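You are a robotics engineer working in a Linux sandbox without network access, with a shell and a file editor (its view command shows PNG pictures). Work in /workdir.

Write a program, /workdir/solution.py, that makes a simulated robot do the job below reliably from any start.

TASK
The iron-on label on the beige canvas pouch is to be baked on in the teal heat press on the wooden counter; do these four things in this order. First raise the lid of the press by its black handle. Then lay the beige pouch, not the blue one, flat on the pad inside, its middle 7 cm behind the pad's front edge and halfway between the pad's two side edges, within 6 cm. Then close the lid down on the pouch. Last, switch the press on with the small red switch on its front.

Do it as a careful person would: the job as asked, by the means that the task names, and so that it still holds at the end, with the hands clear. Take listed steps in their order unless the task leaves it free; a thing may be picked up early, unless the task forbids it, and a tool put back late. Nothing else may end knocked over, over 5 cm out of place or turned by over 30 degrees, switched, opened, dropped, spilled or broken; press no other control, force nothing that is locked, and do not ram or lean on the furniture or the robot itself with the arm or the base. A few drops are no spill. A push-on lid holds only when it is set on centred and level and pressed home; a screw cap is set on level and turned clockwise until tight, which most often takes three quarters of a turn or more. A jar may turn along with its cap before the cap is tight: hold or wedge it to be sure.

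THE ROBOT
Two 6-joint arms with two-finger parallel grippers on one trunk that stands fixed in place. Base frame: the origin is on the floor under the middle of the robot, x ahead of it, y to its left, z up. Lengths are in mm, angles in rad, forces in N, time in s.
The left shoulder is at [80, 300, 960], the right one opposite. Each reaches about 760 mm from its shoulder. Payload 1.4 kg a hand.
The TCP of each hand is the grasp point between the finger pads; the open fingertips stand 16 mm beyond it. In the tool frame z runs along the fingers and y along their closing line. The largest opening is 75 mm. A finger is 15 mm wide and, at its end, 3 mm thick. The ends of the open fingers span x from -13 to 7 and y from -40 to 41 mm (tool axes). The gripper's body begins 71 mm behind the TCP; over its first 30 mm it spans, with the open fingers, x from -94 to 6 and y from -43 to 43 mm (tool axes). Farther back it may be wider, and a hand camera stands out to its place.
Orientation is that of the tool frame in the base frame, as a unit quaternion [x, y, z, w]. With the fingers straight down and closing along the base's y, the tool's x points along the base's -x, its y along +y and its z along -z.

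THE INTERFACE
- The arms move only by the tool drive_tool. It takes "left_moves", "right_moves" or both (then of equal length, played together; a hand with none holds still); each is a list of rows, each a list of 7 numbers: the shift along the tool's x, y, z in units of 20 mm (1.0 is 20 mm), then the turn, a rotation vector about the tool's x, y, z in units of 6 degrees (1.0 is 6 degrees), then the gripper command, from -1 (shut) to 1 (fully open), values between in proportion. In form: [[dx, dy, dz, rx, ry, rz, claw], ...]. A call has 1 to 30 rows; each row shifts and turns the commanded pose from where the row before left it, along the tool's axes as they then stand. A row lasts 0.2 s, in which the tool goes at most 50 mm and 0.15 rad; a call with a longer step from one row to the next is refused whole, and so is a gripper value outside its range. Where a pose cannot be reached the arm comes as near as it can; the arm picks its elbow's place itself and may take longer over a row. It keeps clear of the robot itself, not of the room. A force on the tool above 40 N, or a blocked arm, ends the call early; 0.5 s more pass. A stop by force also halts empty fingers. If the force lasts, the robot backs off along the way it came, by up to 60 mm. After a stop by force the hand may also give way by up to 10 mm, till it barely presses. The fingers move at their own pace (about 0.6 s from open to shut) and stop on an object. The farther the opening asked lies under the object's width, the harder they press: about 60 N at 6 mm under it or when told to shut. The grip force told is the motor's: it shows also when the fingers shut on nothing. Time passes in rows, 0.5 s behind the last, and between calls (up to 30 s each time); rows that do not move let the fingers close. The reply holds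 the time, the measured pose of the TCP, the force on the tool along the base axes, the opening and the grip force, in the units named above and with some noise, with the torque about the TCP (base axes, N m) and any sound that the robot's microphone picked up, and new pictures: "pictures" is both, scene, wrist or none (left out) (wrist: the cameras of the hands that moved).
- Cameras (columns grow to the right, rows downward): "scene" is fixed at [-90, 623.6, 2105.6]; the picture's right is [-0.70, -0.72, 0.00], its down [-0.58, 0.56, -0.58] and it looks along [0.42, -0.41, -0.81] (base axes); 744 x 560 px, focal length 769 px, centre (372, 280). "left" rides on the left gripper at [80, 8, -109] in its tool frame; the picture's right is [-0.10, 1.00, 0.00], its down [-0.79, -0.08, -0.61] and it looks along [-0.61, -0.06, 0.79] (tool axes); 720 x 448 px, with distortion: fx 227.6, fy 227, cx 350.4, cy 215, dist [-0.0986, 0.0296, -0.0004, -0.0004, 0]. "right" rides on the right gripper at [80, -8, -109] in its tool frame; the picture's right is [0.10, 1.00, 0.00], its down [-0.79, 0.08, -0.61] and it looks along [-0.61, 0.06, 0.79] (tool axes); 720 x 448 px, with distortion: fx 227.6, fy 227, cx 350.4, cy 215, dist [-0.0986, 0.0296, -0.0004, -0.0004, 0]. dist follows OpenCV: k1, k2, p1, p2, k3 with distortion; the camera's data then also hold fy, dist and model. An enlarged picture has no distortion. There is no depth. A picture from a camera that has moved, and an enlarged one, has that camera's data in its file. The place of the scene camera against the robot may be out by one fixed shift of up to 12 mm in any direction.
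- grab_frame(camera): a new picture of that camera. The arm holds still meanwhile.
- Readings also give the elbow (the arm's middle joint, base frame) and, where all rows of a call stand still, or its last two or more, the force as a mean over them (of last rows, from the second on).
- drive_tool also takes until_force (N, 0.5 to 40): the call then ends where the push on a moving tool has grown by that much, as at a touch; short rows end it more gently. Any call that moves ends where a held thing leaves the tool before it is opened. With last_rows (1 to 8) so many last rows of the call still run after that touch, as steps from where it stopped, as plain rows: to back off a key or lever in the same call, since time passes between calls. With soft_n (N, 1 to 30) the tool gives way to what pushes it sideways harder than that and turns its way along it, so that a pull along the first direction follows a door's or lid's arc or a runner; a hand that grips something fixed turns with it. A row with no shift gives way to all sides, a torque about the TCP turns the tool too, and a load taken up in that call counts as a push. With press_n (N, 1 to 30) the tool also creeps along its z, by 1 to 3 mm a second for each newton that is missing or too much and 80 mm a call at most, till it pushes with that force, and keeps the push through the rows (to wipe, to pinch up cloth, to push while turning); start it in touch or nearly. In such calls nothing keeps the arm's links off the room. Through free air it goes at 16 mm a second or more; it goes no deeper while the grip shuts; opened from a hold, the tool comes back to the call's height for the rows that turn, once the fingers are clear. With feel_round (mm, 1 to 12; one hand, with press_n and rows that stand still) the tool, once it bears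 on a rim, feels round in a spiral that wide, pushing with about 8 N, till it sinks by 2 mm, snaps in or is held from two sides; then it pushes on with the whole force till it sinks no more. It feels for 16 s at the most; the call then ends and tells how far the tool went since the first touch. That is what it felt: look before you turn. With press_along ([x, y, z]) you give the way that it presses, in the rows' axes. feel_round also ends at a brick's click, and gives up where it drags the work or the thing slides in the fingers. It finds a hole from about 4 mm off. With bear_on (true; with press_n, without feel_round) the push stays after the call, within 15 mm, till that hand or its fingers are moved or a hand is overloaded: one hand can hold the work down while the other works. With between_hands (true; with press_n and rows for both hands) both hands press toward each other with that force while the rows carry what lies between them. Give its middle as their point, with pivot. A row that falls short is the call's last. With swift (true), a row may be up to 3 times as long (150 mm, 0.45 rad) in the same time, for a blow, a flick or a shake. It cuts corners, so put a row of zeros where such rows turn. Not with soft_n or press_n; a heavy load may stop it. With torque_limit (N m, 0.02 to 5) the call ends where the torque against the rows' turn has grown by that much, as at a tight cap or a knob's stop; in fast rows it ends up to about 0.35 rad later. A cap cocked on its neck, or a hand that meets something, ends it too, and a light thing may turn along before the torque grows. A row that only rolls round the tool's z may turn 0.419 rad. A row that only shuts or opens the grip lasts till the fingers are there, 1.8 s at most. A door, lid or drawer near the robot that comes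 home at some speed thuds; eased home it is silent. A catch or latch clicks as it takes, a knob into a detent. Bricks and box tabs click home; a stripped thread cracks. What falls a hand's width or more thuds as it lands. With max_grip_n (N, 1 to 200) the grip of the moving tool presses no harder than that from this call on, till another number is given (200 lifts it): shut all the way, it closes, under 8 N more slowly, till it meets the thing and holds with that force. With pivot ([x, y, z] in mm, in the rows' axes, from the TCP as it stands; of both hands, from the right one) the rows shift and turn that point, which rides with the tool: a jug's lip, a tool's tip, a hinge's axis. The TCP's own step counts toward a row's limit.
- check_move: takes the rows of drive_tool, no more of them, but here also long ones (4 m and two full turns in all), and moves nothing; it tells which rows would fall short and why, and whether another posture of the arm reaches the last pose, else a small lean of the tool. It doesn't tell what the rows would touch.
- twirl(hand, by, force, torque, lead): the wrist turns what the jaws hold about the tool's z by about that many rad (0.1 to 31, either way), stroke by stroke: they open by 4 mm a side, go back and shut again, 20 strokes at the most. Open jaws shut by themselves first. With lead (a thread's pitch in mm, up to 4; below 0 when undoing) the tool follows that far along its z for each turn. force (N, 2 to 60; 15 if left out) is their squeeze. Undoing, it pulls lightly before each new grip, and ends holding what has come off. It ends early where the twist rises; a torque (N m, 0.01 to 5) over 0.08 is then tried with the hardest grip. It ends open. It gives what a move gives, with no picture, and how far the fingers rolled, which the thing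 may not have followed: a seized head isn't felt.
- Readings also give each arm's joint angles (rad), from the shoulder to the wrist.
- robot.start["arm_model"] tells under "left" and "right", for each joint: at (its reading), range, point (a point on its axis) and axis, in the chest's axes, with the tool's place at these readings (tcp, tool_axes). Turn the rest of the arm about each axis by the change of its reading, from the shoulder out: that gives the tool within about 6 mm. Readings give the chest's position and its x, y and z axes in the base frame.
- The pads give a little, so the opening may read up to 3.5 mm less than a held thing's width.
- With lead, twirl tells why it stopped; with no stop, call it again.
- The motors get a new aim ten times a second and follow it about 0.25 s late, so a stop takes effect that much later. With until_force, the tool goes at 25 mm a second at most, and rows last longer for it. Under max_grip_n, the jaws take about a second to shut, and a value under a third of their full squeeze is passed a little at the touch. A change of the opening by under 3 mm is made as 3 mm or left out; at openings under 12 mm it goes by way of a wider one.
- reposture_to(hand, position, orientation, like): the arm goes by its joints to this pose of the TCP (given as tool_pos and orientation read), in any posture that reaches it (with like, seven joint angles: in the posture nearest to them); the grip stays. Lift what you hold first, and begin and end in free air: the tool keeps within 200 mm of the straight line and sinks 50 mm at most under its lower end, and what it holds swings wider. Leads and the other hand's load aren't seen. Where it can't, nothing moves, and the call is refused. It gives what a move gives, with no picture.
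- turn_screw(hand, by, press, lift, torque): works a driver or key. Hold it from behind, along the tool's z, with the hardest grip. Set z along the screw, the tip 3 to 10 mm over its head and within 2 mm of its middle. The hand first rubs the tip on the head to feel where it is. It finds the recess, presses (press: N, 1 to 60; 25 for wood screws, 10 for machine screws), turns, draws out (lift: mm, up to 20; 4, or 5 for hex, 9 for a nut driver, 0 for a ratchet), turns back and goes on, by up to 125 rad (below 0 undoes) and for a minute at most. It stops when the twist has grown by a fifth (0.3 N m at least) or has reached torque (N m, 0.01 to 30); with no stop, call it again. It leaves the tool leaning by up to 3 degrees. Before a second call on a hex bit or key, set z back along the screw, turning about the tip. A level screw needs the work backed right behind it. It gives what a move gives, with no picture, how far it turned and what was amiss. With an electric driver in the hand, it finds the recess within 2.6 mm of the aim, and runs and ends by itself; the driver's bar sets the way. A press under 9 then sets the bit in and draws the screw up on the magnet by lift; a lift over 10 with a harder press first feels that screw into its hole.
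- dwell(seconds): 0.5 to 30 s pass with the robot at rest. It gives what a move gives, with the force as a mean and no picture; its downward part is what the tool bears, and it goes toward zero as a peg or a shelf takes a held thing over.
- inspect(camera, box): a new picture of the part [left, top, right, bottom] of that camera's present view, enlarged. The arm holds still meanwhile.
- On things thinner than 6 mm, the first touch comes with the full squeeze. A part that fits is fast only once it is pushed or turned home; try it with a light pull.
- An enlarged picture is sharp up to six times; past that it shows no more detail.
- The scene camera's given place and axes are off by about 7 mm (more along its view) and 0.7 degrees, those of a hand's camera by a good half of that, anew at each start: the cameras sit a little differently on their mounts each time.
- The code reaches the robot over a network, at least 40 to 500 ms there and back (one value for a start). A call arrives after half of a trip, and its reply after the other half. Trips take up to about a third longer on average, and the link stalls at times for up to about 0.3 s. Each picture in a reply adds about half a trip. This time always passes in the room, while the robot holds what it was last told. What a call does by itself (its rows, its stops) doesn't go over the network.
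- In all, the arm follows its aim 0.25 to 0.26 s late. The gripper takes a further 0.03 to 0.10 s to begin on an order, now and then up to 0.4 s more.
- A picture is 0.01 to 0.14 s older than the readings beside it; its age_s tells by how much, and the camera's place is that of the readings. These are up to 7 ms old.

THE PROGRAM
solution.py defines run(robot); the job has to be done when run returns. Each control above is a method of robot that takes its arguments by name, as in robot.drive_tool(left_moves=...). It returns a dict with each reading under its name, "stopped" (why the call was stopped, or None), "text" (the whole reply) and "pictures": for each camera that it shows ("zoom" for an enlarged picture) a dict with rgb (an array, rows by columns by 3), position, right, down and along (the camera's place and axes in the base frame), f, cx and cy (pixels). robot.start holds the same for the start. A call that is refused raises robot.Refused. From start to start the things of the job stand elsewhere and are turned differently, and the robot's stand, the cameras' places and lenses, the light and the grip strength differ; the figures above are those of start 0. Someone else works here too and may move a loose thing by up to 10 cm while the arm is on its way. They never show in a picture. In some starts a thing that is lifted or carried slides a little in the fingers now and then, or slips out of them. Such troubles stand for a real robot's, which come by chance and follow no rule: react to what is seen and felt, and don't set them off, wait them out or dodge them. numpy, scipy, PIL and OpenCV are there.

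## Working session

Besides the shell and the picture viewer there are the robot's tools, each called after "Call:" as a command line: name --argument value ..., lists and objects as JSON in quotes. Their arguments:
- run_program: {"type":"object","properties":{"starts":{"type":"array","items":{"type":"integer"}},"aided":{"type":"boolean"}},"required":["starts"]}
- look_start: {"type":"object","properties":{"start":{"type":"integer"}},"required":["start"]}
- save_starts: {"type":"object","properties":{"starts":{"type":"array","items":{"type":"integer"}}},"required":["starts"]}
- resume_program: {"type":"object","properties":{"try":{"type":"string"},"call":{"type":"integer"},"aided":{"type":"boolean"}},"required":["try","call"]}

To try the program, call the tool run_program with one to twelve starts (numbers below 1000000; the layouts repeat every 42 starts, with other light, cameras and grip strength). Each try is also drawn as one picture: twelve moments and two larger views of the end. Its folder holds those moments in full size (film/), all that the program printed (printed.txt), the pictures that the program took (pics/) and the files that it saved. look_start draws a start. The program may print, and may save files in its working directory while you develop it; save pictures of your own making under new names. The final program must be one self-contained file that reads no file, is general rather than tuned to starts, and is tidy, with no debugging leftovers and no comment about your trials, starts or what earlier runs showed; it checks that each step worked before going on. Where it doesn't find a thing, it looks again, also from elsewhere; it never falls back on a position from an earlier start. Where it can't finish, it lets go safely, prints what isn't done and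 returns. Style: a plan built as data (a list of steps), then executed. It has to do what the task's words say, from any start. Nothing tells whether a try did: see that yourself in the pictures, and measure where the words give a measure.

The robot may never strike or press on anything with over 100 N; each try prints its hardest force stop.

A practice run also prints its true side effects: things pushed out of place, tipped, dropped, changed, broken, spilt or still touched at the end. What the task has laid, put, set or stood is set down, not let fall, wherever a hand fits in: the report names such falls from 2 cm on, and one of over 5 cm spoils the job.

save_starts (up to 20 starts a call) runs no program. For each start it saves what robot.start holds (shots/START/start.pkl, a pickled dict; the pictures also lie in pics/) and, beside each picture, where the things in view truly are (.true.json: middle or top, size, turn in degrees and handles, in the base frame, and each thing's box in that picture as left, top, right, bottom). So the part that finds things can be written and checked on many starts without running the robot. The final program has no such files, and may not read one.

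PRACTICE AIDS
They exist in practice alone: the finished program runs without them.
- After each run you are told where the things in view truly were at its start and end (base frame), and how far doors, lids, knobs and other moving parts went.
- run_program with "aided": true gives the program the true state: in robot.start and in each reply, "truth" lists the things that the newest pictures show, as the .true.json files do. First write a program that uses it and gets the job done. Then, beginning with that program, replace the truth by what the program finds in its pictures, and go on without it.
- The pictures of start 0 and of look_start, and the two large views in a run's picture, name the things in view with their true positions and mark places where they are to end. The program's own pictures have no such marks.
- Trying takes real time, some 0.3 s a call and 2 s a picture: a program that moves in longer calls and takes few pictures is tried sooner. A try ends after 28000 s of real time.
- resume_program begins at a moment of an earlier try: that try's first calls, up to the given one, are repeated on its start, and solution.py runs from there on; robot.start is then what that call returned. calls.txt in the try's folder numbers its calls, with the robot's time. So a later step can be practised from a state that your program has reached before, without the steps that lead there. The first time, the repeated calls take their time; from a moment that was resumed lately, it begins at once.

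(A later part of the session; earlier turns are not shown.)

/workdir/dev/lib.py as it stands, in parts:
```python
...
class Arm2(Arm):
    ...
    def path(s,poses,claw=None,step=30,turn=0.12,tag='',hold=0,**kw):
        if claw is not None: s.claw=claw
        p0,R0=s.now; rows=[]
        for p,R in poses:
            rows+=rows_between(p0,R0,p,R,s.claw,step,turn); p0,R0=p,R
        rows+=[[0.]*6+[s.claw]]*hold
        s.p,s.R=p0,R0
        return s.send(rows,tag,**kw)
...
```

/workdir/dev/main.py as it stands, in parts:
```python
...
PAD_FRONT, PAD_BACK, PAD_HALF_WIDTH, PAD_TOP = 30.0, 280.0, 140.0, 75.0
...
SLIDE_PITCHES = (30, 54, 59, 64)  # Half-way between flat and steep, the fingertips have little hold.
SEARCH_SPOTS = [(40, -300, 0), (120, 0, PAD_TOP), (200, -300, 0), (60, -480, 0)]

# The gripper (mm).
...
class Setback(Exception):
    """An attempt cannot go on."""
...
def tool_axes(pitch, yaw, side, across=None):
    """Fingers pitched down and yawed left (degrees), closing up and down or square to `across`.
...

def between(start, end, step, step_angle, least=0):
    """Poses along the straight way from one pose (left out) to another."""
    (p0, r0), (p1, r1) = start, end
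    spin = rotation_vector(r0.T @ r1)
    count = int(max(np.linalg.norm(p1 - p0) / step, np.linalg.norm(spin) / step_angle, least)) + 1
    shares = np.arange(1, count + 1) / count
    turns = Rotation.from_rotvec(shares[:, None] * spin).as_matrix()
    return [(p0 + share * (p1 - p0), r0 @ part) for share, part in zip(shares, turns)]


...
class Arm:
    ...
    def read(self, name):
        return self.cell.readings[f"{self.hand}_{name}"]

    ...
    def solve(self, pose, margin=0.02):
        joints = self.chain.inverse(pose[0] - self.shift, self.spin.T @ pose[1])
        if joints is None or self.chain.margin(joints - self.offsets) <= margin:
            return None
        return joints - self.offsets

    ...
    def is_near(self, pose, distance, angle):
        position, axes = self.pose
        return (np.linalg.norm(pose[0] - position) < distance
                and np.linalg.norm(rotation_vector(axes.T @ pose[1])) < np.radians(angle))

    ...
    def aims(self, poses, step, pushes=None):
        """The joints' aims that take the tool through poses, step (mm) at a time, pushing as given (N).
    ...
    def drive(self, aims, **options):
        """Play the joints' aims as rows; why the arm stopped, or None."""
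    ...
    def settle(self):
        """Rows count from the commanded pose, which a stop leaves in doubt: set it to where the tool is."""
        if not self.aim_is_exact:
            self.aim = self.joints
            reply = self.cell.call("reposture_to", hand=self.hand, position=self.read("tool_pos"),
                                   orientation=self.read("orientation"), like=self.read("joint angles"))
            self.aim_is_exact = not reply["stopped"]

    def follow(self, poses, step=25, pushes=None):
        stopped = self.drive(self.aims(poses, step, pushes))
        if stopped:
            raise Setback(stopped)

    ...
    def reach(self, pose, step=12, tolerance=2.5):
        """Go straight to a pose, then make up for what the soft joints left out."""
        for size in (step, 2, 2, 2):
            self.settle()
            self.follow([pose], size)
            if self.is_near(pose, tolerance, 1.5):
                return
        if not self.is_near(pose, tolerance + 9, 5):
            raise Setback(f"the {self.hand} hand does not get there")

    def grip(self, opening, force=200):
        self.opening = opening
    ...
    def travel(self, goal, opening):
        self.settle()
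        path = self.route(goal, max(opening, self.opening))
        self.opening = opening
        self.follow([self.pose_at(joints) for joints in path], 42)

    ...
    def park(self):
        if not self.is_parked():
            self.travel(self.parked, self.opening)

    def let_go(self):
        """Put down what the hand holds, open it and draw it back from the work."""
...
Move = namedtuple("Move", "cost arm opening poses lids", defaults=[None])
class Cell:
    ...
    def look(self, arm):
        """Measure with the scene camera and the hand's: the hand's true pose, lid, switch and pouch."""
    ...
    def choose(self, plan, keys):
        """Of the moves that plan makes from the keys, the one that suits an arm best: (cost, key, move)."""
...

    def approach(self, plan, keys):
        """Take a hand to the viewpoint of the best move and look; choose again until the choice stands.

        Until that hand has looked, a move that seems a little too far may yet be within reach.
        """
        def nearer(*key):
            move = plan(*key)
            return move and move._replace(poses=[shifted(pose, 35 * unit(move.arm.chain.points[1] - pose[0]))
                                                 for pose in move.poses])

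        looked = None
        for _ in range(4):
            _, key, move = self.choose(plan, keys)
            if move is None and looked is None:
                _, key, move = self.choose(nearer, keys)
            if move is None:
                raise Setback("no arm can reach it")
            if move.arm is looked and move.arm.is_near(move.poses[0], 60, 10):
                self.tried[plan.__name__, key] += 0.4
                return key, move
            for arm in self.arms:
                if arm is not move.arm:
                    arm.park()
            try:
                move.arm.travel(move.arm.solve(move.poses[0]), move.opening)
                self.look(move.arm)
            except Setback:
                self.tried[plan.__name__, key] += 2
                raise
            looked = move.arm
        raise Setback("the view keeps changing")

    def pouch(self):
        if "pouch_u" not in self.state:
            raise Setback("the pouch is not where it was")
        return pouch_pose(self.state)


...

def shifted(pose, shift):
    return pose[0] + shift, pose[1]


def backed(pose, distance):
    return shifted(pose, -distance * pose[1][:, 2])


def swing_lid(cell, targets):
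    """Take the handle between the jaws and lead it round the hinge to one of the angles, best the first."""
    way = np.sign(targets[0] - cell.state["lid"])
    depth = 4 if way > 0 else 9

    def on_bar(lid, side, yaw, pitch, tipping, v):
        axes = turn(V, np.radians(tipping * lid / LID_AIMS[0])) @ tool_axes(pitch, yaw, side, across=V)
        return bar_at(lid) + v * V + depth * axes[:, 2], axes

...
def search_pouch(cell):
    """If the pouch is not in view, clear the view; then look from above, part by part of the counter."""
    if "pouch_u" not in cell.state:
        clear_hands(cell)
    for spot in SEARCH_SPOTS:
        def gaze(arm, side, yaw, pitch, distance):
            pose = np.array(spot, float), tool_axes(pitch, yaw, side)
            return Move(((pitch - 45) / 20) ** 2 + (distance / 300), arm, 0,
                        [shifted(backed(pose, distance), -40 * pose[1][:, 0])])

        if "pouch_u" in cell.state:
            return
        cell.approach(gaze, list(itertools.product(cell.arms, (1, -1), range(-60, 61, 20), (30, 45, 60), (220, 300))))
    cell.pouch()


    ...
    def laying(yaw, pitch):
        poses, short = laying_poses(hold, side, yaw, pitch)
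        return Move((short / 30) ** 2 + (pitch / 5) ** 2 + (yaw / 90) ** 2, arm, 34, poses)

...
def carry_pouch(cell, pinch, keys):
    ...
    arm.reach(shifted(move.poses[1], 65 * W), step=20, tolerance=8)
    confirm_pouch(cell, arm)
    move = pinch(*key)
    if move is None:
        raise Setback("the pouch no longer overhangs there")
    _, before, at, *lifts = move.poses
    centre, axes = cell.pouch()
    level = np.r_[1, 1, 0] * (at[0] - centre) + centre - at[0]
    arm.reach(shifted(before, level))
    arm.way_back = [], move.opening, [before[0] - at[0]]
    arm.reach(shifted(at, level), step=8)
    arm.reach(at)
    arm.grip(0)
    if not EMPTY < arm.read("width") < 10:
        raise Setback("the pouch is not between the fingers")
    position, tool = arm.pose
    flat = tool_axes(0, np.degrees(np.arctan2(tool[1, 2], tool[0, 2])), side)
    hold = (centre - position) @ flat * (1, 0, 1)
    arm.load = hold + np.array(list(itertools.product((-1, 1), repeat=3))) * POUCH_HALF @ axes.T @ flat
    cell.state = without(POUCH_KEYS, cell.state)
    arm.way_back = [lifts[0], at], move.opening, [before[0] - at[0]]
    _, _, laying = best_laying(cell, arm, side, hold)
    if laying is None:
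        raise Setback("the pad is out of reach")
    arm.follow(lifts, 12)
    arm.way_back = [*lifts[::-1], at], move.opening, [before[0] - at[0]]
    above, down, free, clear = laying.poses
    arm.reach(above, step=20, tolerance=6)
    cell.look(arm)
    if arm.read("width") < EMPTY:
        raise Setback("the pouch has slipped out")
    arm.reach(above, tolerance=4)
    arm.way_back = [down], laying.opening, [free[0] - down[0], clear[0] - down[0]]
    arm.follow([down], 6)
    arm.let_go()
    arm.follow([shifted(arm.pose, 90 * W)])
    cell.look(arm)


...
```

View /workdir/runs/030_start75/film.png

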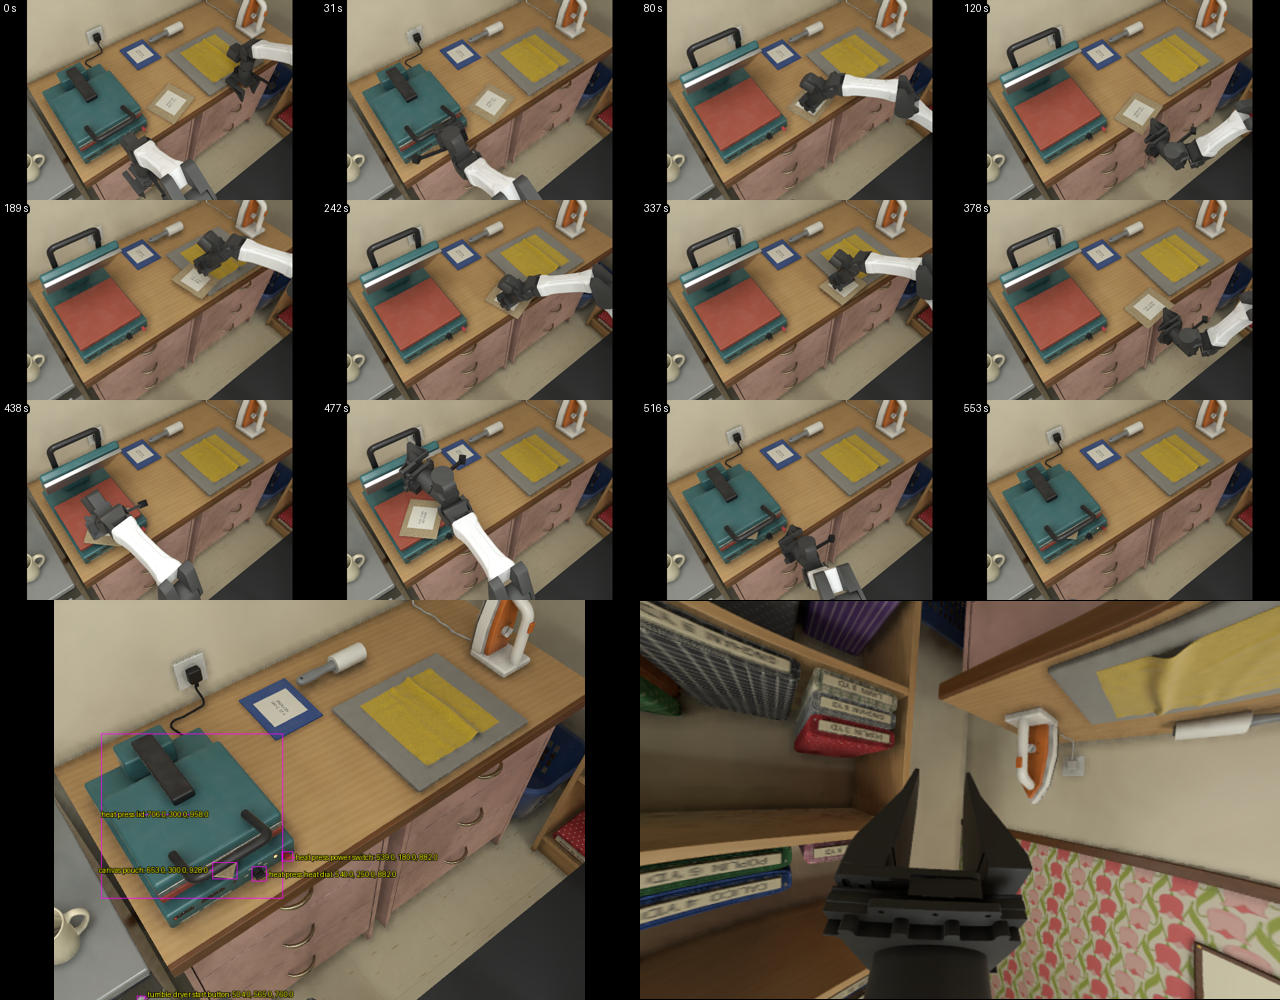

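```bash
cd /workdir; sed -n '80,98p;131,200p' runs/030_start68/log.txt | grep -v 'CHOOSE laying' | cut -c1-300 | sed 's/ lead \[[^]]*\]//; s/| TRUE lid [0-9.]* sw -0.0//' ; ls runs/030_start68 runs/030_start68/pics | head -80 | tr '\n' ' '
```

```text
CHOOSE pinch 5.52 (left 1 -45 0 30) base 3.90 margin 0.26 cpu 0.4
  #57 r t=132 foll/travel p [  -4.3 -454.5  246.5] err [-0.5 -1.3 -2. ] [-0.1  0.5  0.1] w 0.0 F [ 0.  4. -4.] m 0.93   pouch [ -24.  -280.7    3. ] yaw 28 tilt 0
  #59 l t=140 foll/travel p [-129.7 -222.9  122.6] err [-1.7 -2.2 -0.4] [-0.2  0.3 -0.2] w 40.0 F [-2.  5.  1.] m 0.49   pouch [ -24.  -280.7    3. ] yaw 28 tilt 0
  survey #60 False lid=51.1 pu=-23.7 pv=-282.5 pyaw=27.9 switch=0.0 pw=3.0   pouch [ -24.  -280.7    3. ] yaw 28 tilt 0
LOOK FAILED 61 the left hand's picture does not show the press clearly
!!! lay the beige pouch on the pad: the left hand's picture does not show the press clearly; looking again
  #63 l t=151 foll/travel p [-754.4  301.8  234.5] err [-3.  -1.3  3.9] [0.5 0.4 0.5] w 40.0 F [2. 1. 3.] m 0.93   pouch [ -24.  -280.7    3. ] yaw 28 tilt 0
  survey #64 False lid=51.1 pu=-23.7 pv=-282.5 pyaw=27.9 switch=0.0 pw=3.0   pouch [ -24.  -280.7    3. ] yaw 28 tilt 0
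CHOOSE pinch_from 5.52 (None left 1 -45 0 30) base 3.90 margin 0.26 cpu 2.7
CHOOSE pinch 5.84 (left 1 -45 4 30) base 4.54 margin 0.41 cpu 0.5
  #66 l t=164 foll/travel p [-128.4 -225.4  137.1] err [-0.6 -4.7 -0.9] [ 0.1  0.4 -0.1] w 40.0 F [-3.  6.  1.] m 0.45   pouch [ -24.  -280.7    3. ] yaw 28 tilt 0
  survey #67 False lid=51.1 pu=-23.7 pv=-282.5 pyaw=27.9 switch=0.0 pw=3.0   pouch [ -24.  -280.7    3. ] yaw 28 tilt 0
LOOK #68 left d [ 6.3 -1.3  1.6  3.7 -4.9  1.4] tot [ 6.3 -1.3  1.6] [ 3.7 -4.9  1.4] good 29/56 label 20/31 lid=51.1 pu=317.6 pv=-453.2 pyaw=81.2 switch=0.0 pw=3.0   pouch [ -24.  -280.7    3. ] yaw 28 tilt 0
CHOOSE pinch inf None None cpu 0.2
!!! lay the beige pouch on the pad: no arm can reach it; looking again
CHOOSE pinch 5.32 (left -1 -30 4 15) base 3.47 margin 0.39 cpu 0.4
  #89 r t=223 foll/travel p [   0.3 -449.9  254.3] err [-1.7 -0.   2.6] [-0.2 -0.4  0.1] w 0.0 F [ 0. -1.  4.] m 0.93   pouch [ -28.9 -271.5    3. ] yaw 28 tilt 0
  #91 l t=231 foll/travel p [-137.8 -240.7  138.2] err [ 1.2 -6.9 -0.6] [-0.1  0.2 -0.3] w 40.0 F [-1.  1.  2.] m 0.41   pouch [ -28.9 -271.5    3. ] yaw 28 tilt 0
  survey #92 False lid=51.1 pu=-28.4 pv=-271.2 pyaw=28.0 switch=0.0 pw=3.0   pouch [ -28.9 -271.5    3. ] yaw 28 tilt 0
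LOOK #93 left d [-5.1 -0.  12.3  0.  -5.9  4.1] tot [ 1.8 -1.8  5.3] [ 4.6 -9.7  5.7] good 68/89 label 37/40 lid=51.1 pu=-25.3 pv=-231.6 pyaw=31.5 switch=0.0 pw=3.0   pouch [ -28.9 -271.5    3. ] yaw 28 tilt 0
CHOOSE pinch 3.76 (left -1 -30 4 15) base 3.50 margin 0.40 cpu 0.3
  #94 l t=235 foll/reach p [-157.4 -181.7   85.1] err [ 1.6  0.9 -0.3] [-0.1 -0.4 -0.2] w 40.0 F [-2.  1.  4.] m 0.41   pouch [ -28.9 -271.5    3. ] yaw 28 tilt 0
  survey #95 False lid=51.1 pu=-25.3 pv=-231.6 pyaw=31.5 switch=0.0 pw=3.0   pouch [ -28.9 -271.5    3. ] yaw 28 tilt 0
LOOK #96 left d [ -1.3 -33.8  17.2  -1.9   1.9  -1.7] tot [  1.4 -36.2  20.4] [ 3.2 -8.3  3.6] good 79/120 label 37/40 lid=50.9 pu=-24.7 pv=-266.6 pyaw=29.5 switch=0.0 pw=3.0   pouch [ -28.9 -271.5    3. ] yaw 28 tilt 0
!!! lay the beige pouch on the pad: the pouch has been moved; looking again
  #98 l t=244 foll/travel p [-775.3  262.4  251.2] err [ 2.3 -1.8 -4. ] [-0.4  0.1  0.4] w 40.0 F [-1.  1. -2.] m 0.93   pouch [ -28.9 -271.5    3. ] yaw 28 tilt 0
  survey #99 False lid=51.1 pu=-24.7 pv=-266.6 pyaw=29.5 switch=0.0 pw=3.0   pouch [ -28.9 -271.5    3. ] yaw 28 tilt 0
CHOOSE pinch_from 5.02 (None left -1 -30 4 15) base 3.52 margin 0.44 cpu 2.7
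CHOOSE pinch 5.14 (left 1 -30 0 30) base 3.43 margin 0.26 cpu 0.4
  #101 l t=257 foll/travel p [-137.4 -221.2  121.9] err [-1.2 -7.2 -1.1] [ 0.  -0.1 -0.8] w 40.0 F [-1.  4.  3.] m 0.57   pouch [ -28.9 -271.5    3. ] yaw 28 tilt 0
  survey #102 False lid=51.1 pu=-24.7 pv=-266.6 pyaw=29.5 switch=0.0 pw=3.0   pouch [ -28.9 -271.5    3. ] yaw 28 tilt 0
LOOK #103 left d [-5.5  0.4  7.3  3.1  1.8 -2. ] tot [ -8.4 -32.6  39.6] [ 5.2 -6.4  1.7] good 60/65 label 35/40 lid=51.1 pu=-16.5 pv=-267.4 pyaw=27.0 switch=0.0 pw=3.0   pouch [ -28.9 -271.5    3. ] yaw 28 tilt 0
CHOOSE pinch 4.61 (left 1 -30 4 30) base 4.46 margin 0.33 cpu 0.3
  #104 l t=261 foll/reach p [-149.9 -205.    84.6] err [ 0.   2.  -1.5] [ 0.1  0.3 -0. ] w 40.0 F [ 1. -2.  3.] m 0.50   pouch [ -28.9 -271.5    3. ] yaw 28 tilt 0
  survey #105 False lid=51.1 pu=-16.5 pv=-267.4 pyaw=27.0 switch=0.0 pw=3.0   pouch [ -28.9 -271.5    3. ] yaw 28 tilt 0
LOOK #106 left d [ 2.2  0.9  2.5 -4.3  0.  -0.5] tot [ -6.4 -31.6  42.1] [ 1.1 -6.1  1.3] good 56/57 label 39/40 lid=51.1 pu=-11.3 pv=-274.5 pyaw=29.5 switch=0.0 pw=3.0   pouch [ -28.9 -271.5    3. ] yaw 28 tilt 0
!!! lay the beige pouch on the pad: the pouch no longer overhangs there; looking again
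  #108 l t=271 foll/travel p [-776.7  265.9  259. ] err [ 1.5 -2.3 -6.1] [-0.7  0.5  0.5] w 40.0 F [ 2. -1. -2.] m 0.93   pouch [ -28.9 -271.5    3. ] yaw 28 tilt 0
  survey #109 False lid=51.1 pu=-11.3 pv=-274.5 pyaw=29.5 switch=0.0 pw=3.0   pouch [ -28.9 -271.5    3. ] yaw 28 tilt 0
CHOOSE pinch_from 5.26 (None left -1 -30 4 15) base 3.82 margin 0.46 cpu 2.7
CHOOSE pinch 5.66 (left -1 -30 4 15) base 3.82 margin 0.46 cpu 0.3
  #111 l t=283 foll/travel p [-143.1 -240.4  140.6] err [-4.  -3.4  0.9] [-0.1 -0.2 -1.1] w 40.0 F [-5.  7.  3.] m 0.46   pouch [ -28.9 -271.5    3. ] yaw 28 tilt 0
  survey #112 False lid=51.1 pu=-11.3 pv=-274.5 pyaw=29.5 switch=0.0 pw=3.0   pouch [ -28.9 -271.5    3. ] yaw 28 tilt 0
LOOK #113 left d [-7.6  6.9  6.5 -0.1 -0.5 -0. ] tot [-10.4 -26.8  37.5] [ 1.6 -6.7  1.2] good 81/89 label 40/40 lid=51.5 pu=-13.2 pv=-267.7 pyaw=28.6 switch=0.0 pw=3.0   pouch [ -28.9 -271.5    3. ] yaw 28 tilt 0
CHOOSE pinch 4.27 (left -1 -30 4 15) base 3.69 margin 0.40 cpu 0.3
  #114 l t=287 foll/reach p [-153.9 -223.    80.4] err [-0.1 -1.3 -5.5] [-0.1  0.6  0.2] w 40.0 F [-2.  1.  4.] m 0.46   pouch [ -28.9 -271.5    3. ] yaw 28 tilt 0
  survey #115 False lid=51.1 pu=-13.2 pv=-267.7 pyaw=28.6 switch=0.0 pw=3.0   pouch [ -28.9 -271.5    3. ] yaw 28 tilt 0
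LOOK #116 left d [ 1.5 -7.5 -4.4  0.7 -0.   1.5] tot [ -9.1 -34.2  33.2] [ 2.5 -6.6  2.6] good 75/119 label 27/33 lid=51.5 pu=-22.8 pv=-271.5 pyaw=29.0 switch=0.0 pw=3.0   pouch [ -28.9 -271.5    3. ] yaw 28 tilt 0
  #117 l t=291 foll/reach p [-161.2 -220.8    8.9] err [-0.5  0.7  1. ] [-0.3  0.  -0. ] w 40.0 F [-4.  4.  5.] m 0.44   pouch [ -28.9 -271.5    3. ] yaw 28 tilt 0
  #118 l t=294 foll/reach p [-100.  -258.     4.2] err [ 0.1 -1.6  1.2] [ 0.1  0.  -0.2] w 40.0 F [-4.  8.  3.] m 0.45   pouch [ -28.9 -271.5    3. ] yaw 28 tilt 0
  #119 l t=295 foll/reach p [ -99.6 -254.7    8.3] err [ 0.6  1.7 -7.6] [-0.1  1.   0.1] w 40.0 F [-0.  1. -1.] m 0.45   pouch [ -28.9 -271.5    3. ] yaw 28 tilt 0
  #120 l t=296 foll/reach p [-100.  -256.7   17.6] err [ 0.2 -0.3  1.7] [-0.1  0.2  0.3] w 40.0 F [ 3. -5. -4.] m 0.45   pouch [ -28.9 -271.5    3. ] yaw 28 tilt 0
  #121 l t=297 grip/carry_ p [-100.5 -256.6   16.8] err [0. 0. 0.] [0. 0. 0.] w 4.1 F [ 3. -5.  0.] m 0.45   pouch [ -28.2 -270.8   11. ] yaw 28 tilt 4
  #122 l t=300 foll/carry_ p [ -41.3 -258.   119.5] err [ -1.1  -1.5 -15.4] [ 0.5  1.6 -0.2] w 4.1 F [-7. 10. -2.] m 0.40   pouch [  29.8 -277.9  110. ] yaw 28 tilt 6
  #123 l t=303 foll/reach p [  2.3 -22.8 108.7] err [ -1.7   2.8 -13.3] [-0.2  2.1  0.3] w 4.1 F [-10.   8.   2.] m 0.43   pouch [ 80.7  -0.7 110. ] yaw 58 tilt 2
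  #124 l t=305 foll/reach p [  5.1 -28.1 124.2] err [ 1.1 -2.5  2.2] [-0.2 -0.1 -0.4] w 4.1 F [-8.  6. -0.] m 0.42   pouch [ 83.5  -2.1 126. ] yaw 57 tilt 2
  survey #125 False lid=51.1 switch=0.0   pouch [ 83.5  -2.1 126. ] yaw 57 tilt 2
LOOK #126 left d [-8.2  3.8 -1.3 -1.3 -1.7 -3. ] tot [-23.1 -26.8  33.3] [ 2.5 -6.3  0. ] good 151/221 label 0/0 lid=51.5 switch=0.0   pouch [ 83.5  -2.1 126. ] yaw 57 tilt 2
  #127 l t=307 foll/reach p [  5.2 -26.9 116.1] err [ 1.2 -1.2 -5.9] [-0.   1.4 -0.5] w 4.1 F [ 1.  1. -0.] m 0.41   pouch [ 90.6  -0.7 116. ] yaw 60 tilt 2
  #128 l t=309 foll/reach p [  3.9 -25.  116.5] err [-0.1  0.6 -5.5] [-0.   0.7  0.2] w 4.1 F [ 4. -3. -1.] m 0.43   pouch [ 89.9   1.4 117. ] yaw 61 tilt 1
  #129 l t=310 foll/reach p [  4.1 -25.8 116.8] err [ 0.1 -0.2 -5.2] [-0.   0.6 -0. ] w 4.1 F [ 2. -1. -2.] m 0.43   pouch [ 89.9   0.  118. ] yaw 61 tilt 1
  #130 l t=311 foll/reach p [  3.7 -24.7 119.9] err [-0.3  0.9 -2.1] [ 0.   0.2 -0. ] w 4.1 F [ 4. -3. -2.] m 0.43   pouch [ 89.9   0.  121. ] yaw 61 tilt 1
  #131 l t=313 foll/carry_ p [  5.1 -25.7  77. ] err [ 1.1 -0.1 -1. ] [-0.1  0.2 -0. ] w 4.1 F [-4.  2.  4.] m 0.41   pouch [89.9  0.  79. ] yaw 61 tilt 1
  #132 l t=314 let_/carry_ p [  4.  -26.2  77. ] err [ 0.  -0.6 -1. ] [0. 0. 0.] w 4.1 F [ 6. -5. -4.] m 0.43   pouch [89.9  0.  79. ] yaw 61 tilt 1
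  #133 l t=315 push/let_go p [  3.6 -25.8  76.3] err [-0.4  0.4 -0.7] [-0.  -0.  -0.1] w 4.1 F [ 5. -5. -2.] m 0.43   pouch [89.9  0.  79. ] yaw 61 tilt 1
  #134 l t=316 grip/let_go p [  4.  -26.2  76.5] err [0. 0. 0.] [0. 0. 0.] w 34.2 F [ 3. -3. -1.] m 0.43   pouch [89.9  0.  78. ] yaw 61 tilt 0
  #135 l t=318 let_/carry_ p [-85.4 -28.4  79.3] err [ 0.6 -2.2 -1.2] [0.  0.3 0. ] w 34.2 F [ 5. -5. -5.] m 0.45   pouch [89.9  0.  78. ] yaw 61 tilt 0
  #136 l t=319 foll/carry_ p [-86.2 -26.2 169.7] err [-0.8  2.2  0.4] [-0.  -0.2 -0.4] w 34.2 F [-1. -1. -4.] m 0.45   pouch [89.9  0.  78. ] yaw 61 tilt 0
  survey #137 True lid=51.1 switch=0.0 pu=89.4 pv=-0.9 pw=78.0 pyaw=60.6   pouch [89.9  0.  78. ] yaw 61 tilt 0
LOOK #138 left d [ 3.6  0.8  2.1  0.2 -0.1  0.1] tot [-19.4 -27.5  35.4] [ 2.7 -6.1 -0. ] good 194/309 label 20/40 lid=51.5 pu=88.6 pv=-1.1 pyaw=60.6 switch=0.0 pw=78.0   pouch [89.9  0.  78. ] yaw 61 tilt 0
===== close the lid
CHOOSE handle 3.02 (right 0.0 -1 30 10 -20 0) base 1.69 margin 0.30 cpu 0.8
  #139 l t=329 foll/travel p [-786.6  264.5  266. ] err [-0.1 -1.8  2.1] [0.5 0.3 0.3] w 34.2 F [3. 1. 3.] m 0.92   pouch [89.9  0.  78. ] yaw 61 tilt 0
  #141 r t=337 foll/travel p [ 79.  -40.8 447. ] err [ 0.3 -0.9 -3.4] [ 0.1  0.1 -0. ] w 56.3 F [-3. -1. -1.] m 0.31   pouch [89.9  0.  78. ] yaw 61 tilt 0
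  survey #142 True lid=51.1 pu=89.4 pv=-0.9 pyaw=60.6 switch=0.0 pw=78.0   pouch [89.9  0.  78. ] yaw 61 tilt 0
LOOK #143 right d [-6.5 -1.  -4.2 -0.1  0.6  0.4] tot [-2.9 -4.  14.3] [2.  1.9 2.1] good 196/202 label 14/14 lid=51.7 pu=90.1 pv=-0.1 pyaw=60.6 switch=0.0 pw=78.0   pouch [89.9  0.  78. ] yaw 61 tilt 0
runs/030_start68: calls.txt film film.png log.txt ov010.jpg ov013.jpg ov023.jpg ov029.jpg ov032.jpg ov035.jpg ov041.jpg ov044.jpg ov047.jpg ov051.jpg ov056.jpg ov068.jpg ov074.jpg ov077.jpg ov080.jpg ov084.jpg ov088.jpg ov093.jpg ov096.jpg ov103.jpg ov106.jpg ov113.jpg ov116.jpg ov126.jpg ov138.jpg ov143.jpg ov147.jpg ov158.jpg ov164.jpg ov167.jpg ov174.jpg pics printed.txt solution.py  runs/030_start68/pics: 000_left.json 000_left.png 000_right.json 000_right.png 000_scene.json 000_scene.png 001_scene.json 001_scene.png 002_scene.json 002_scene.png 003_scene.json 003_scene.png 011_scene.json 011_scene.png 012_right.json 012_right.png 014_scene.json 014_scene.png 015_right.json 015_right.png 027_scene.json 027_scene.png 028_right.json 028_right.png 032_scene.json 032_scene.png 034_scene.json 034_scene.png 035_right.json 035_right.png 038_scene.json 038_scene.png 039_right.json 039_right.png 041_scene.json 041_scene.png 042_right.json 042_right.png 045_scene.json 
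```

```bash
cd /workdir/runs/030_start68; python -c "
from PIL import Image
fs=['ov068','ov093','ov096','ov103','ov106','ov113']
ims=[Image.open(f+'.jpg').resize((720,448)) for f in fs]
W=Image.new('RGB',(1440,448*3))
for i,m in enumerate(ims): W.paste(m,((i%2)*720,(i//2)*448))
W.save('/workdir/dev/m68.png')"; cat /workdir/dev/dbg.py | head -40; ls pics | tr '\n' ' '
```

```text
import numpy as np, cv2
from PIL import Image
def overlay(M,view,state):
    o=M.Outline(view,state); off,found=o.search(4); im=view.picture['rgb'].copy()
    im[view.open==0]=(im[view.open==0]*0.6+[0,0,60]).astype(np.uint8)
    for p,i,g in zip(o.pixels,o.inside,found&(np.abs(off)<1.8)):
        if i: cv2.circle(im,tuple(np.round((p-.5)*8).astype(int).tolist()),10,(0,255,0) if g else (255,0,255),-1,cv2.LINE_AA,3)
    return Image.fromarray(im)
000_left.json 000_left.png 000_right.json 000_right.png 000_scene.json 000_scene.png 001_scene.json 001_scene.png 002_scene.json 002_scene.png 003_scene.json 003_scene.png 011_scene.json 011_scene.png 012_right.json 012_right.png 014_scene.json 014_scene.png 015_right.json 015_right.png 027_scene.json 027_scene.png 028_right.json 028_right.png 032_scene.json 032_scene.png 034_scene.json 034_scene.png 035_right.json 035_right.png 038_scene.json 038_scene.png 039_right.json 039_right.png 041_scene.json 041_scene.png 042_right.json 042_right.png 045_scene.json 045_scene.png 046_scene.json 046_scene.png 048_scene.json 048_scene.png 049_right.json 049_right.png 052_scene.json 052_scene.png 053_right.json 053_right.png 055_scene.json 055_scene.png 056_right.json 056_right.png 059_scene.json 059_scene.png 060_right.json 060_right.png 065_scene.json 065_scene.png 066_right.json 066_right.png 072_scene.json 072_scene.png 073_left.json 073_left.png 077_scene.json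 077_scene.png 081_scene.json 081_scene.png 082_left.json 082_left.png 086_scene.json 086_scene.png 089_scene.json 089_scene.png 090_right.json 090_right.png 092_scene.json 092_scene.png 093_right.json 093_right.png 095_scene.json 095_scene.png 096_right.json 096_right.png 099_scene.json 099_scene.png 100_right.json 100_right.png 103_scene.json 103_scene.png 104_right.json 104_right.png 109_scene.json 109_scene.png 110_left.json 110_left.png 112_scene.json 112_scene.png 113_left.json 113_left.png 116_scene.json 116_scene.png 119_scene.json 119_scene.png 120_left.json 120_left.png 122_scene.json 122_scene.png 123_left.json 123_left.png 126_scene.json 126_scene.png 129_scene.json 129_scene.png 130_left.json 130_left.png 132_scene.json 132_scene.png 133_left.json 133_left.png 143_scene.json 143_scene.png 144_left.json 144_left.png 155_scene.json 155_scene.png 156_left.json 156_left.png 161_scene.json 161_scene.png 162_right.json 162_right.png 165_scene.json 165_scene.png 166_right.json 166_right.png 177_scene.json 177_scene.png 178_right.json 178_right.png 183_scene.json 183_scene.png 184_left.json 184_left.png 186_scene.json 186_scene.png 187_left.json 187_left.png 193_scene.json 193_scene.png 194_left.json 194_left.png 196_scene.json 196_scene.png 
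```

View /workdir/dev/m68.png

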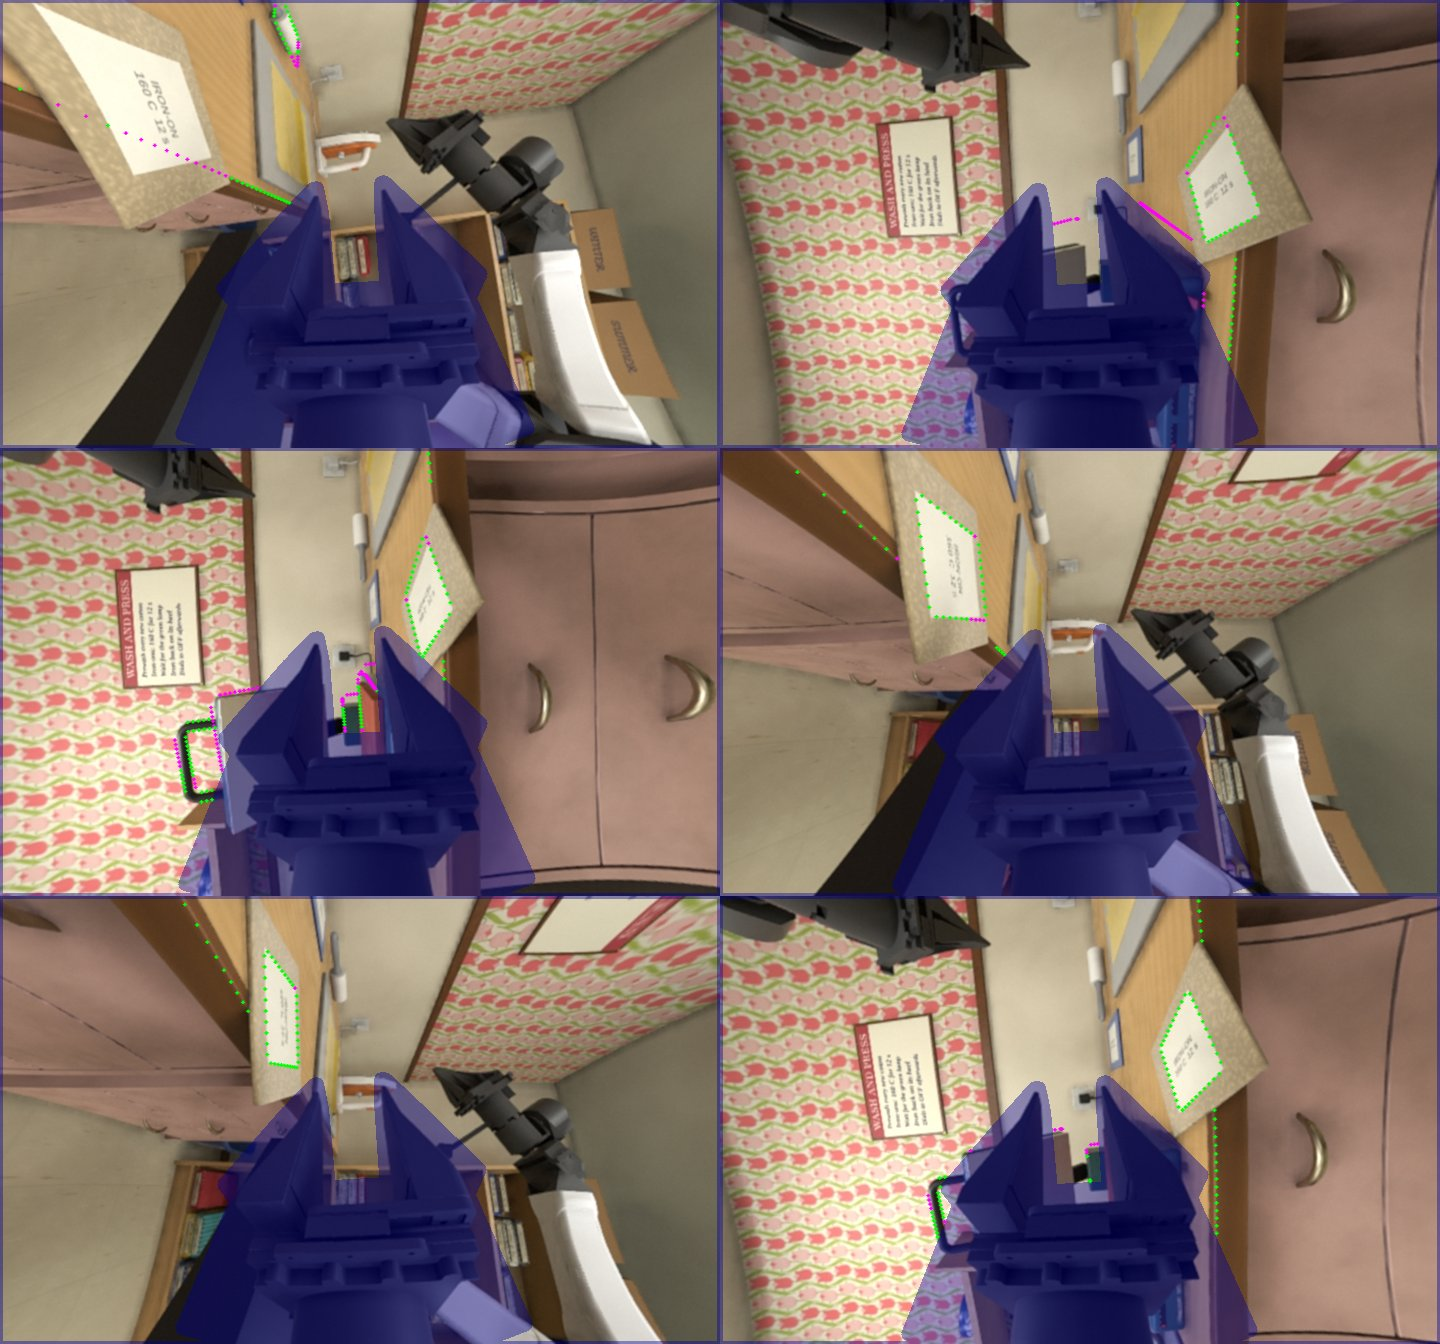

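```bash
cd /workdir; python - <<'EOF'
p='dev/main.py'
s=open(p).read()
def rep(old,new):
    global s
    assert s.count(old)==1,(s.count(old),old)
    s=s.replace(old,new)
rep("""SEARCH_SPOTS = [(40, -300, 0), (120, 0, PAD_TOP), (200, -300, 0), (60, -480, 0)]
""","""
# Where the hands' cameras look (mm): to see the press, and to search for the pouch.
PRESS_SPOT = (0, -60, 90)
SEARCH_SPOTS = [(40, -300, 0), (120, 0, PAD_TOP), (200, -300, 0), (60, -480, 0)]
""")
rep("""        for size in (step, 2, 2, 2):
            self.settle()
            self.follow([pose], size)
            if self.is_near(pose, tolerance, 1.5):
                return
""","""        for size in (step, 2, 2, 2):
            self.settle()
            joint_may_stick = self.is_near(pose, 25, 5)
            stopped = self.drive(self.aims([pose], size))
            if stopped and not (joint_may_stick and "blocked" in stopped):
                raise Setback(stopped)
            if self.is_near(pose, tolerance, 1.5):
                return
""")
rep("""    def approach(self, plan, keys):
        \"\"\"Take a hand to the viewpoint of the best move and look; choose again until the choice stands.

        Until that hand has looked, a move that seems a little too far may yet be within reach.
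        \"\"\"
""","""    def visit(self, plan, key, move):
        \"\"\"Park the other arm, go to the move's viewpoint and look.\"\"\"
        if move is None:
            raise Setback("no arm can reach it")
        for arm in self.arms:
            if arm is not move.arm:
                arm.park()
        try:
            move.arm.travel(move.arm.solve(move.poses[0]), move.opening)
            self.look(move.arm)
        except Setback:
            self.tried[plan.__name__, key] += 2
            raise

    def gaze(self, spot, arms):
        \"\"\"Look down on a spot with the camera of one of the arms.\"\"\"
        def viewpoint(arm, side, yaw, pitch, distance):
            pose = np.array(spot, float), tool_axes(pitch, yaw, side)
            cost = ((pitch - 45) / 20) ** 2 + (yaw / 90) ** 2 + distance / 300
            return Move(cost, arm, 0, [shifted(backed(pose, distance), -40 * pose[1][:, 0])])

        keys = itertools.product(arms, (1, -1), range(-60, 61, 20), (30, 45, 60), (220, 300))
        _, key, move = self.choose(viewpoint, keys)
        self.tried[viewpoint.__name__, key] += 0.4
        self.visit(viewpoint, key, move)

    def approach(self, plan, keys):
        \"\"\"Take a hand to the viewpoint of the best move and look; choose again until the choice stands.

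        A hand's first look is at the press. Until it has looked from the move's viewpoint, a move
        that seems a little too far may yet be within reach.
        \"\"\"
""")
rep("""        for _ in range(4):
            _, key, move = self.choose(plan, keys)
            if move is None and looked is None:
                _, key, move = self.choose(nearer, keys)
            if move is None:
                raise Setback("no arm can reach it")
            if move.arm is looked and move.arm.is_near(move.poses[0], 60, 10):
                self.tried[plan.__name__, key] += 0.4
                return key, move
            for arm in self.arms:
                if arm is not move.arm:
                    arm.park()
            try:
                move.arm.travel(move.arm.solve(move.poses[0]), move.opening)
                self.look(move.arm)
            except Setback:
                self.tried[plan.__name__, key] += 2
                raise
            looked = move.arm
""","""        for _ in range(6):
            _, key, move = self.choose(plan, keys)
            if move is None and looked is None:
                _, key, move = self.choose(nearer, keys)
            if move and move.arm is looked and move.arm.is_near(move.poses[0], 60, 10):
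                self.tried[plan.__name__, key] += 0.4
                return key, move
            if move and not move.arm.sightings:
                self.gaze(PRESS_SPOT, [move.arm])
            else:
                self.visit(plan, key, move)
                looked = move.arm
""")
rep("""    for spot in SEARCH_SPOTS:
        def gaze(arm, side, yaw, pitch, distance):
            pose = np.array(spot, float), tool_axes(pitch, yaw, side)
            return Move(((pitch - 45) / 20) ** 2 + (distance / 300), arm, 0,
                        [shifted(backed(pose, distance), -40 * pose[1][:, 0])])

        if "pouch_u" in cell.state:
            return
        cell.approach(gaze, list(itertools.product(cell.arms, (1, -1), range(-60, 61, 20), (30, 45, 60), (220, 300))))
    cell.pouch()
""","""    for spot in SEARCH_SPOTS:
        if "pouch_u" not in cell.state:
            cell.gaze(spot, cell.arms)
    cell.pouch()
""")
# geometry helpers belong with the geometry
rep("""def shifted(pose, shift):
    return pose[0] + shift, pose[1]


def backed(pose, distance):
    return shifted(pose, -distance * pose[1][:, 2])


def swing_lid""","def swing_lid")
rep("""def between(start, end, step""","""def shifted(pose, shift):
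    return pose[0] + shift, pose[1]


def backed(pose, distance):
    return shifted(pose, -distance * pose[1][:, 2])


def between(start, end, step""")
rep("""    arm.reach(shifted(before, level))
    arm.way_back = [], move.opening, [before[0] - at[0]]
    arm.reach(shifted(at, level), step=8)
    arm.reach(at)
""","""    back = before[0] - at[0]
    retreat = [level, level + back, level + back + 90 * W]
    arm.reach(shifted(before, level))
    arm.way_back = [], move.opening, [back, back + 90 * W]
    arm.reach(shifted(at, level), step=8)
    arm.way_back = [at], move.opening, retreat
    arm.reach(at)
""")
rep("""    arm.way_back = [lifts[0], at], move.opening, [before[0] - at[0]]
""","""    arm.way_back = [lifts[0], at], move.opening, retreat
""")
rep("""    arm.way_back = [*lifts[::-1], at], move.opening, [before[0] - at[0]]
""","""    arm.way_back = [*lifts[::-1], at], move.opening, retreat
""")
rep("""    arm.reach(above, tolerance=4)
    arm.way_back = [down], laying.opening, [free[0] - down[0], clear[0] - down[0]]
    arm.follow([down], 6)
    arm.let_go()
    arm.follow([shifted(arm.pose, 90 * W)])
    cell.look(arm)
""","""    arm.way_back = [down], laying.opening, [free[0] - down[0], clear[0] - down[0], clear[0] - down[0] + 90 * W]
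    arm.follow([down], 6)
    arm.let_go()
    cell.look(arm)
""")
open(p,'w').write(s)
EOF
awk 'length>120' dev/main.py | wc -l; python -c "import sys; sys.path.insert(0,'dev'); import main"; sed -n '/^def carry_pouch/,/^def move_pouch/p' dev/main.py; cat dev/fake.py | head -60
```

```text
0
def carry_pouch(cell, pinch, keys):
    """Pinch the pouch's overhang, carry it over counter and press, and set it down on the pad."""
    key, move = cell.approach(pinch, keys)
    arm, side = key[:2]
    arm.reach(shifted(move.poses[1], 65 * W), step=20, tolerance=8)
    confirm_pouch(cell, arm)
    move = pinch(*key)
    if move is None:
        raise Setback("the pouch no longer overhangs there")
    _, before, at, *lifts = move.poses
    centre, axes = cell.pouch()
    level = np.r_[1, 1, 0] * (at[0] - centre) + centre - at[0]
    back = before[0] - at[0]
    retreat = [level, level + back, level + back + 90 * W]
    arm.reach(shifted(before, level))
    arm.way_back = [], move.opening, [back, back + 90 * W]
    arm.reach(shifted(at, level), step=8)
    arm.way_back = [at], move.opening, retreat
    arm.reach(at)
    arm.grip(0)
    if not EMPTY < arm.read("width") < 10:
        raise Setback("the pouch is not between the fingers")
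    position, tool = arm.pose
    flat = tool_axes(0, np.degrees(np.arctan2(tool[1, 2], tool[0, 2])), side)
    hold = (centre - position) @ flat * (1, 0, 1)
    arm.load = hold + np.array(list(itertools.product((-1, 1), repeat=3))) * POUCH_HALF @ axes.T @ flat
    cell.state = without(POUCH_KEYS, cell.state)
    arm.way_back = [lifts[0], at], move.opening, retreat
    _, _, laying = best_laying(cell, arm, side, hold)
    if laying is None:
        raise Setback("the pad is out of reach")
    arm.follow(lifts, 12)
    arm.way_back = [*lifts[::-1], at], move.opening, retreat
    above, down, free, clear = laying.poses
    arm.reach(above, step=20, tolerance=6)
    cell.look(arm)
    if arm.read("width") < EMPTY:
        raise Setback("the pouch has slipped out")
    arm.way_back = [down], laying.opening, [free[0] - down[0], clear[0] - down[0], clear[0] - down[0] + 90 * W]
    arm.follow([down], 6)
    arm.let_go()
    cell.look(arm)


def move_pouch(cell):
"""offline kinematic stand-in: perfect arms, no pictures; checks planning only"""
import sys; sys.offline=1
import pickle, json, numpy as np, io
import wrap; M=wrap.M
from scipy.spatial.transform import Rotation as Rot
class Refused(Exception): pass
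class Fake:
    Refused=Refused
    def __init__(s,i):
        s.start=pickle.load(open(f'/workdir/shots/{i}/start.pkl','rb')); s.r=dict(s.start); d={}
        for c in ('left','right','scene'):
            for x in json.load(open(f'/workdir/shots/{i}/pics/000_{c}.true.json'))['things']:
                if x['name']!='canvas pouch' or c=='scene': d[x['name']]=x
        l=d['heat press lid']; v=M.unit(l['axis']); u=np.array([v[1],-v[0],0]); s.O=np.array(l['handles'][0])+30*u-170*M.W; s.A=np.column_stack([u,v,M.W])
        p=d['canvas pouch']; s.pouch=(np.array(p['centre'])-s.O)@s.A; s.yaw=p['yaw']-np.degrees(np.arctan2(u[1],u[0])); s.lid=0.; s.sw=0.
        s.ch={h:M.Chain(s.start,h,np.zeros(3),np.eye(3)) for h in ('left','right')}; s.t=0; s.hold=None
    def drive_tool(s,**kw):
        for h in ('left','right'):
            rows=kw.get(h+'_moves')
            if not rows: continue
            p=np.array(s.r[h+'_tool_pos']); R=Rot.from_quat(s.r[h+'_orientation']).as_matrix(); c=s.ch[h]; arm=[a for a in s.cell.arms if a.hand==h][0]
            for r in rows:
                assert np.linalg.norm(r[:3])*20<=50 and np.radians(6*np.linalg.norm(r[3:6]))<=0.15
                p0=p; p=p+R@r[:3]*20; R=R@Rot.from_rotvec(np.radians(6*np.array(r[3:6]))).as_matrix(); s.t+=0.2
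                q=c.inverse(p,R)
                if q is None or c.margin(q)<-0.1: print('   ***** out of reach',h,q)
                P=(p-s.O)@s.A+arm.shift; RR=arm.spin@s.A.T@R; tip=P+16*RR[:,2]; w=(r[6]+1)*37.5
                if w<1:
                    if s.hold is None and np.linalg.norm((P-M.bar_at(s.lid))*[1,0,1])<22 and abs(P[1])<60: s.hold=('bar',np.linalg.norm(0))
                    elif s.hold is None and abs(RR[2,2])<0.3 and abs(P[2]-s.pouch[2])<30 and np.linalg.norm(P-s.pouch)<140 and s.r[h+'_width']>30: s.hold=('pouch',(s.pouch-P)@RR,s.yaw-np.degrees(np.arctan2(RR[1,2],RR[0,2])))
                    elif s.hold is None and tip[2]<s.pouch[2]-10 and np.linalg.norm(tip-s.pouch)<70 and abs(RR[2,2])>0.4: s.pouch=s.pouch+((p-p0)@s.A)*[1,1,0]
                elif s.hold:
                    if s.hold[0]=='pouch': s.pouch[2]=78 if s.pouch[1]>-140 else 3
                    s.hold=None
                if s.hold and s.hold[0]=='bar': s.lid=max(0,np.degrees(M.angle_about(M.V,M.BAR-M.HINGE,P-M.HINGE)))
                if s.hold and s.hold[0]=='pouch': s.pouch=P+RR@s.hold[1]; s.yaw=s.hold[2]+np.degrees(np.arctan2(RR[1,2],RR[0,2]))
                if abs(w-64)<1 and abs(P[1]+120)<30 and P[0]>-25 and P[2]>55 and P[2]<80: s.sw=40.
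                s.r[h+'_width']=w if not s.hold else (19 if s.hold[0]=='bar' else 3.5)
            j=np.array(s.r[h+'_joint angles']); j[c.moving]=q
            s.r.update({h+'_tool_pos':p.tolist(),h+'_orientation':Rot.from_matrix(R).as_quat().tolist(),h+'_joint angles':j.tolist()})
        s.t+=0.7
        return {**s.r,'stopped':None,'text':'','time_s':s.t}
Fake.reposture_to=lambda s,**k:{**s.r,'stopped':None,'text':'','time_s':s.t}
def init(self,robot):
    self.robot,self.readings,self.clicks=robot,dict(robot.start),0; self.origin,self.frame=robot.O,robot.A; robot.cell=self
    self.trunk=M.stacked([M.block(*c,-self.origin@self.frame,self.frame.T) for c in M.TRUNK])
    self.arms=[M.Arm(self,h) for h in ('left','right')]; self.tried=M.Counter(); self.survey()
    rng=np.random.default_rng(SEED); self.err={h:rng.normal(size=6)*[14,9,9,3,3,2] for h in ('left','right')}
def survey(self):
    r=self.robot; self.state={'lid':r.lid,'switch':r.sw,'edge':-70.}
    if not (r.hold and r.hold[0]=='pouch'): self.state.update(zip(M.POUCH_KEYS,[*r.pouch,r.yaw]))
def look(self,arm,*a,**k):
    e=self.err[arm.hand]; arm.sightings=[0]; arm.shift=e[:3]; arm.spin=Rot.from_rotvec(np.radians(e[3:])).as_matrix(); self.survey(); wrap.log('LOOK',wrap.st(self.state))
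M.Cell.__init__=init; M.Cell.survey=survey; M.Cell.look=look; M.read_switch=lambda cell,arm: cell.survey(); SEED=0
M.SLACK[:]=1e-4; M.MOST_LEAD[:]=1e-4
if __name__=='__main__':
    for i in sys.argv[1:]:
        SEED=int(i); print('######## start',i); f=Fake(int(i)%42); M.run(f); print('time',f.t)
```

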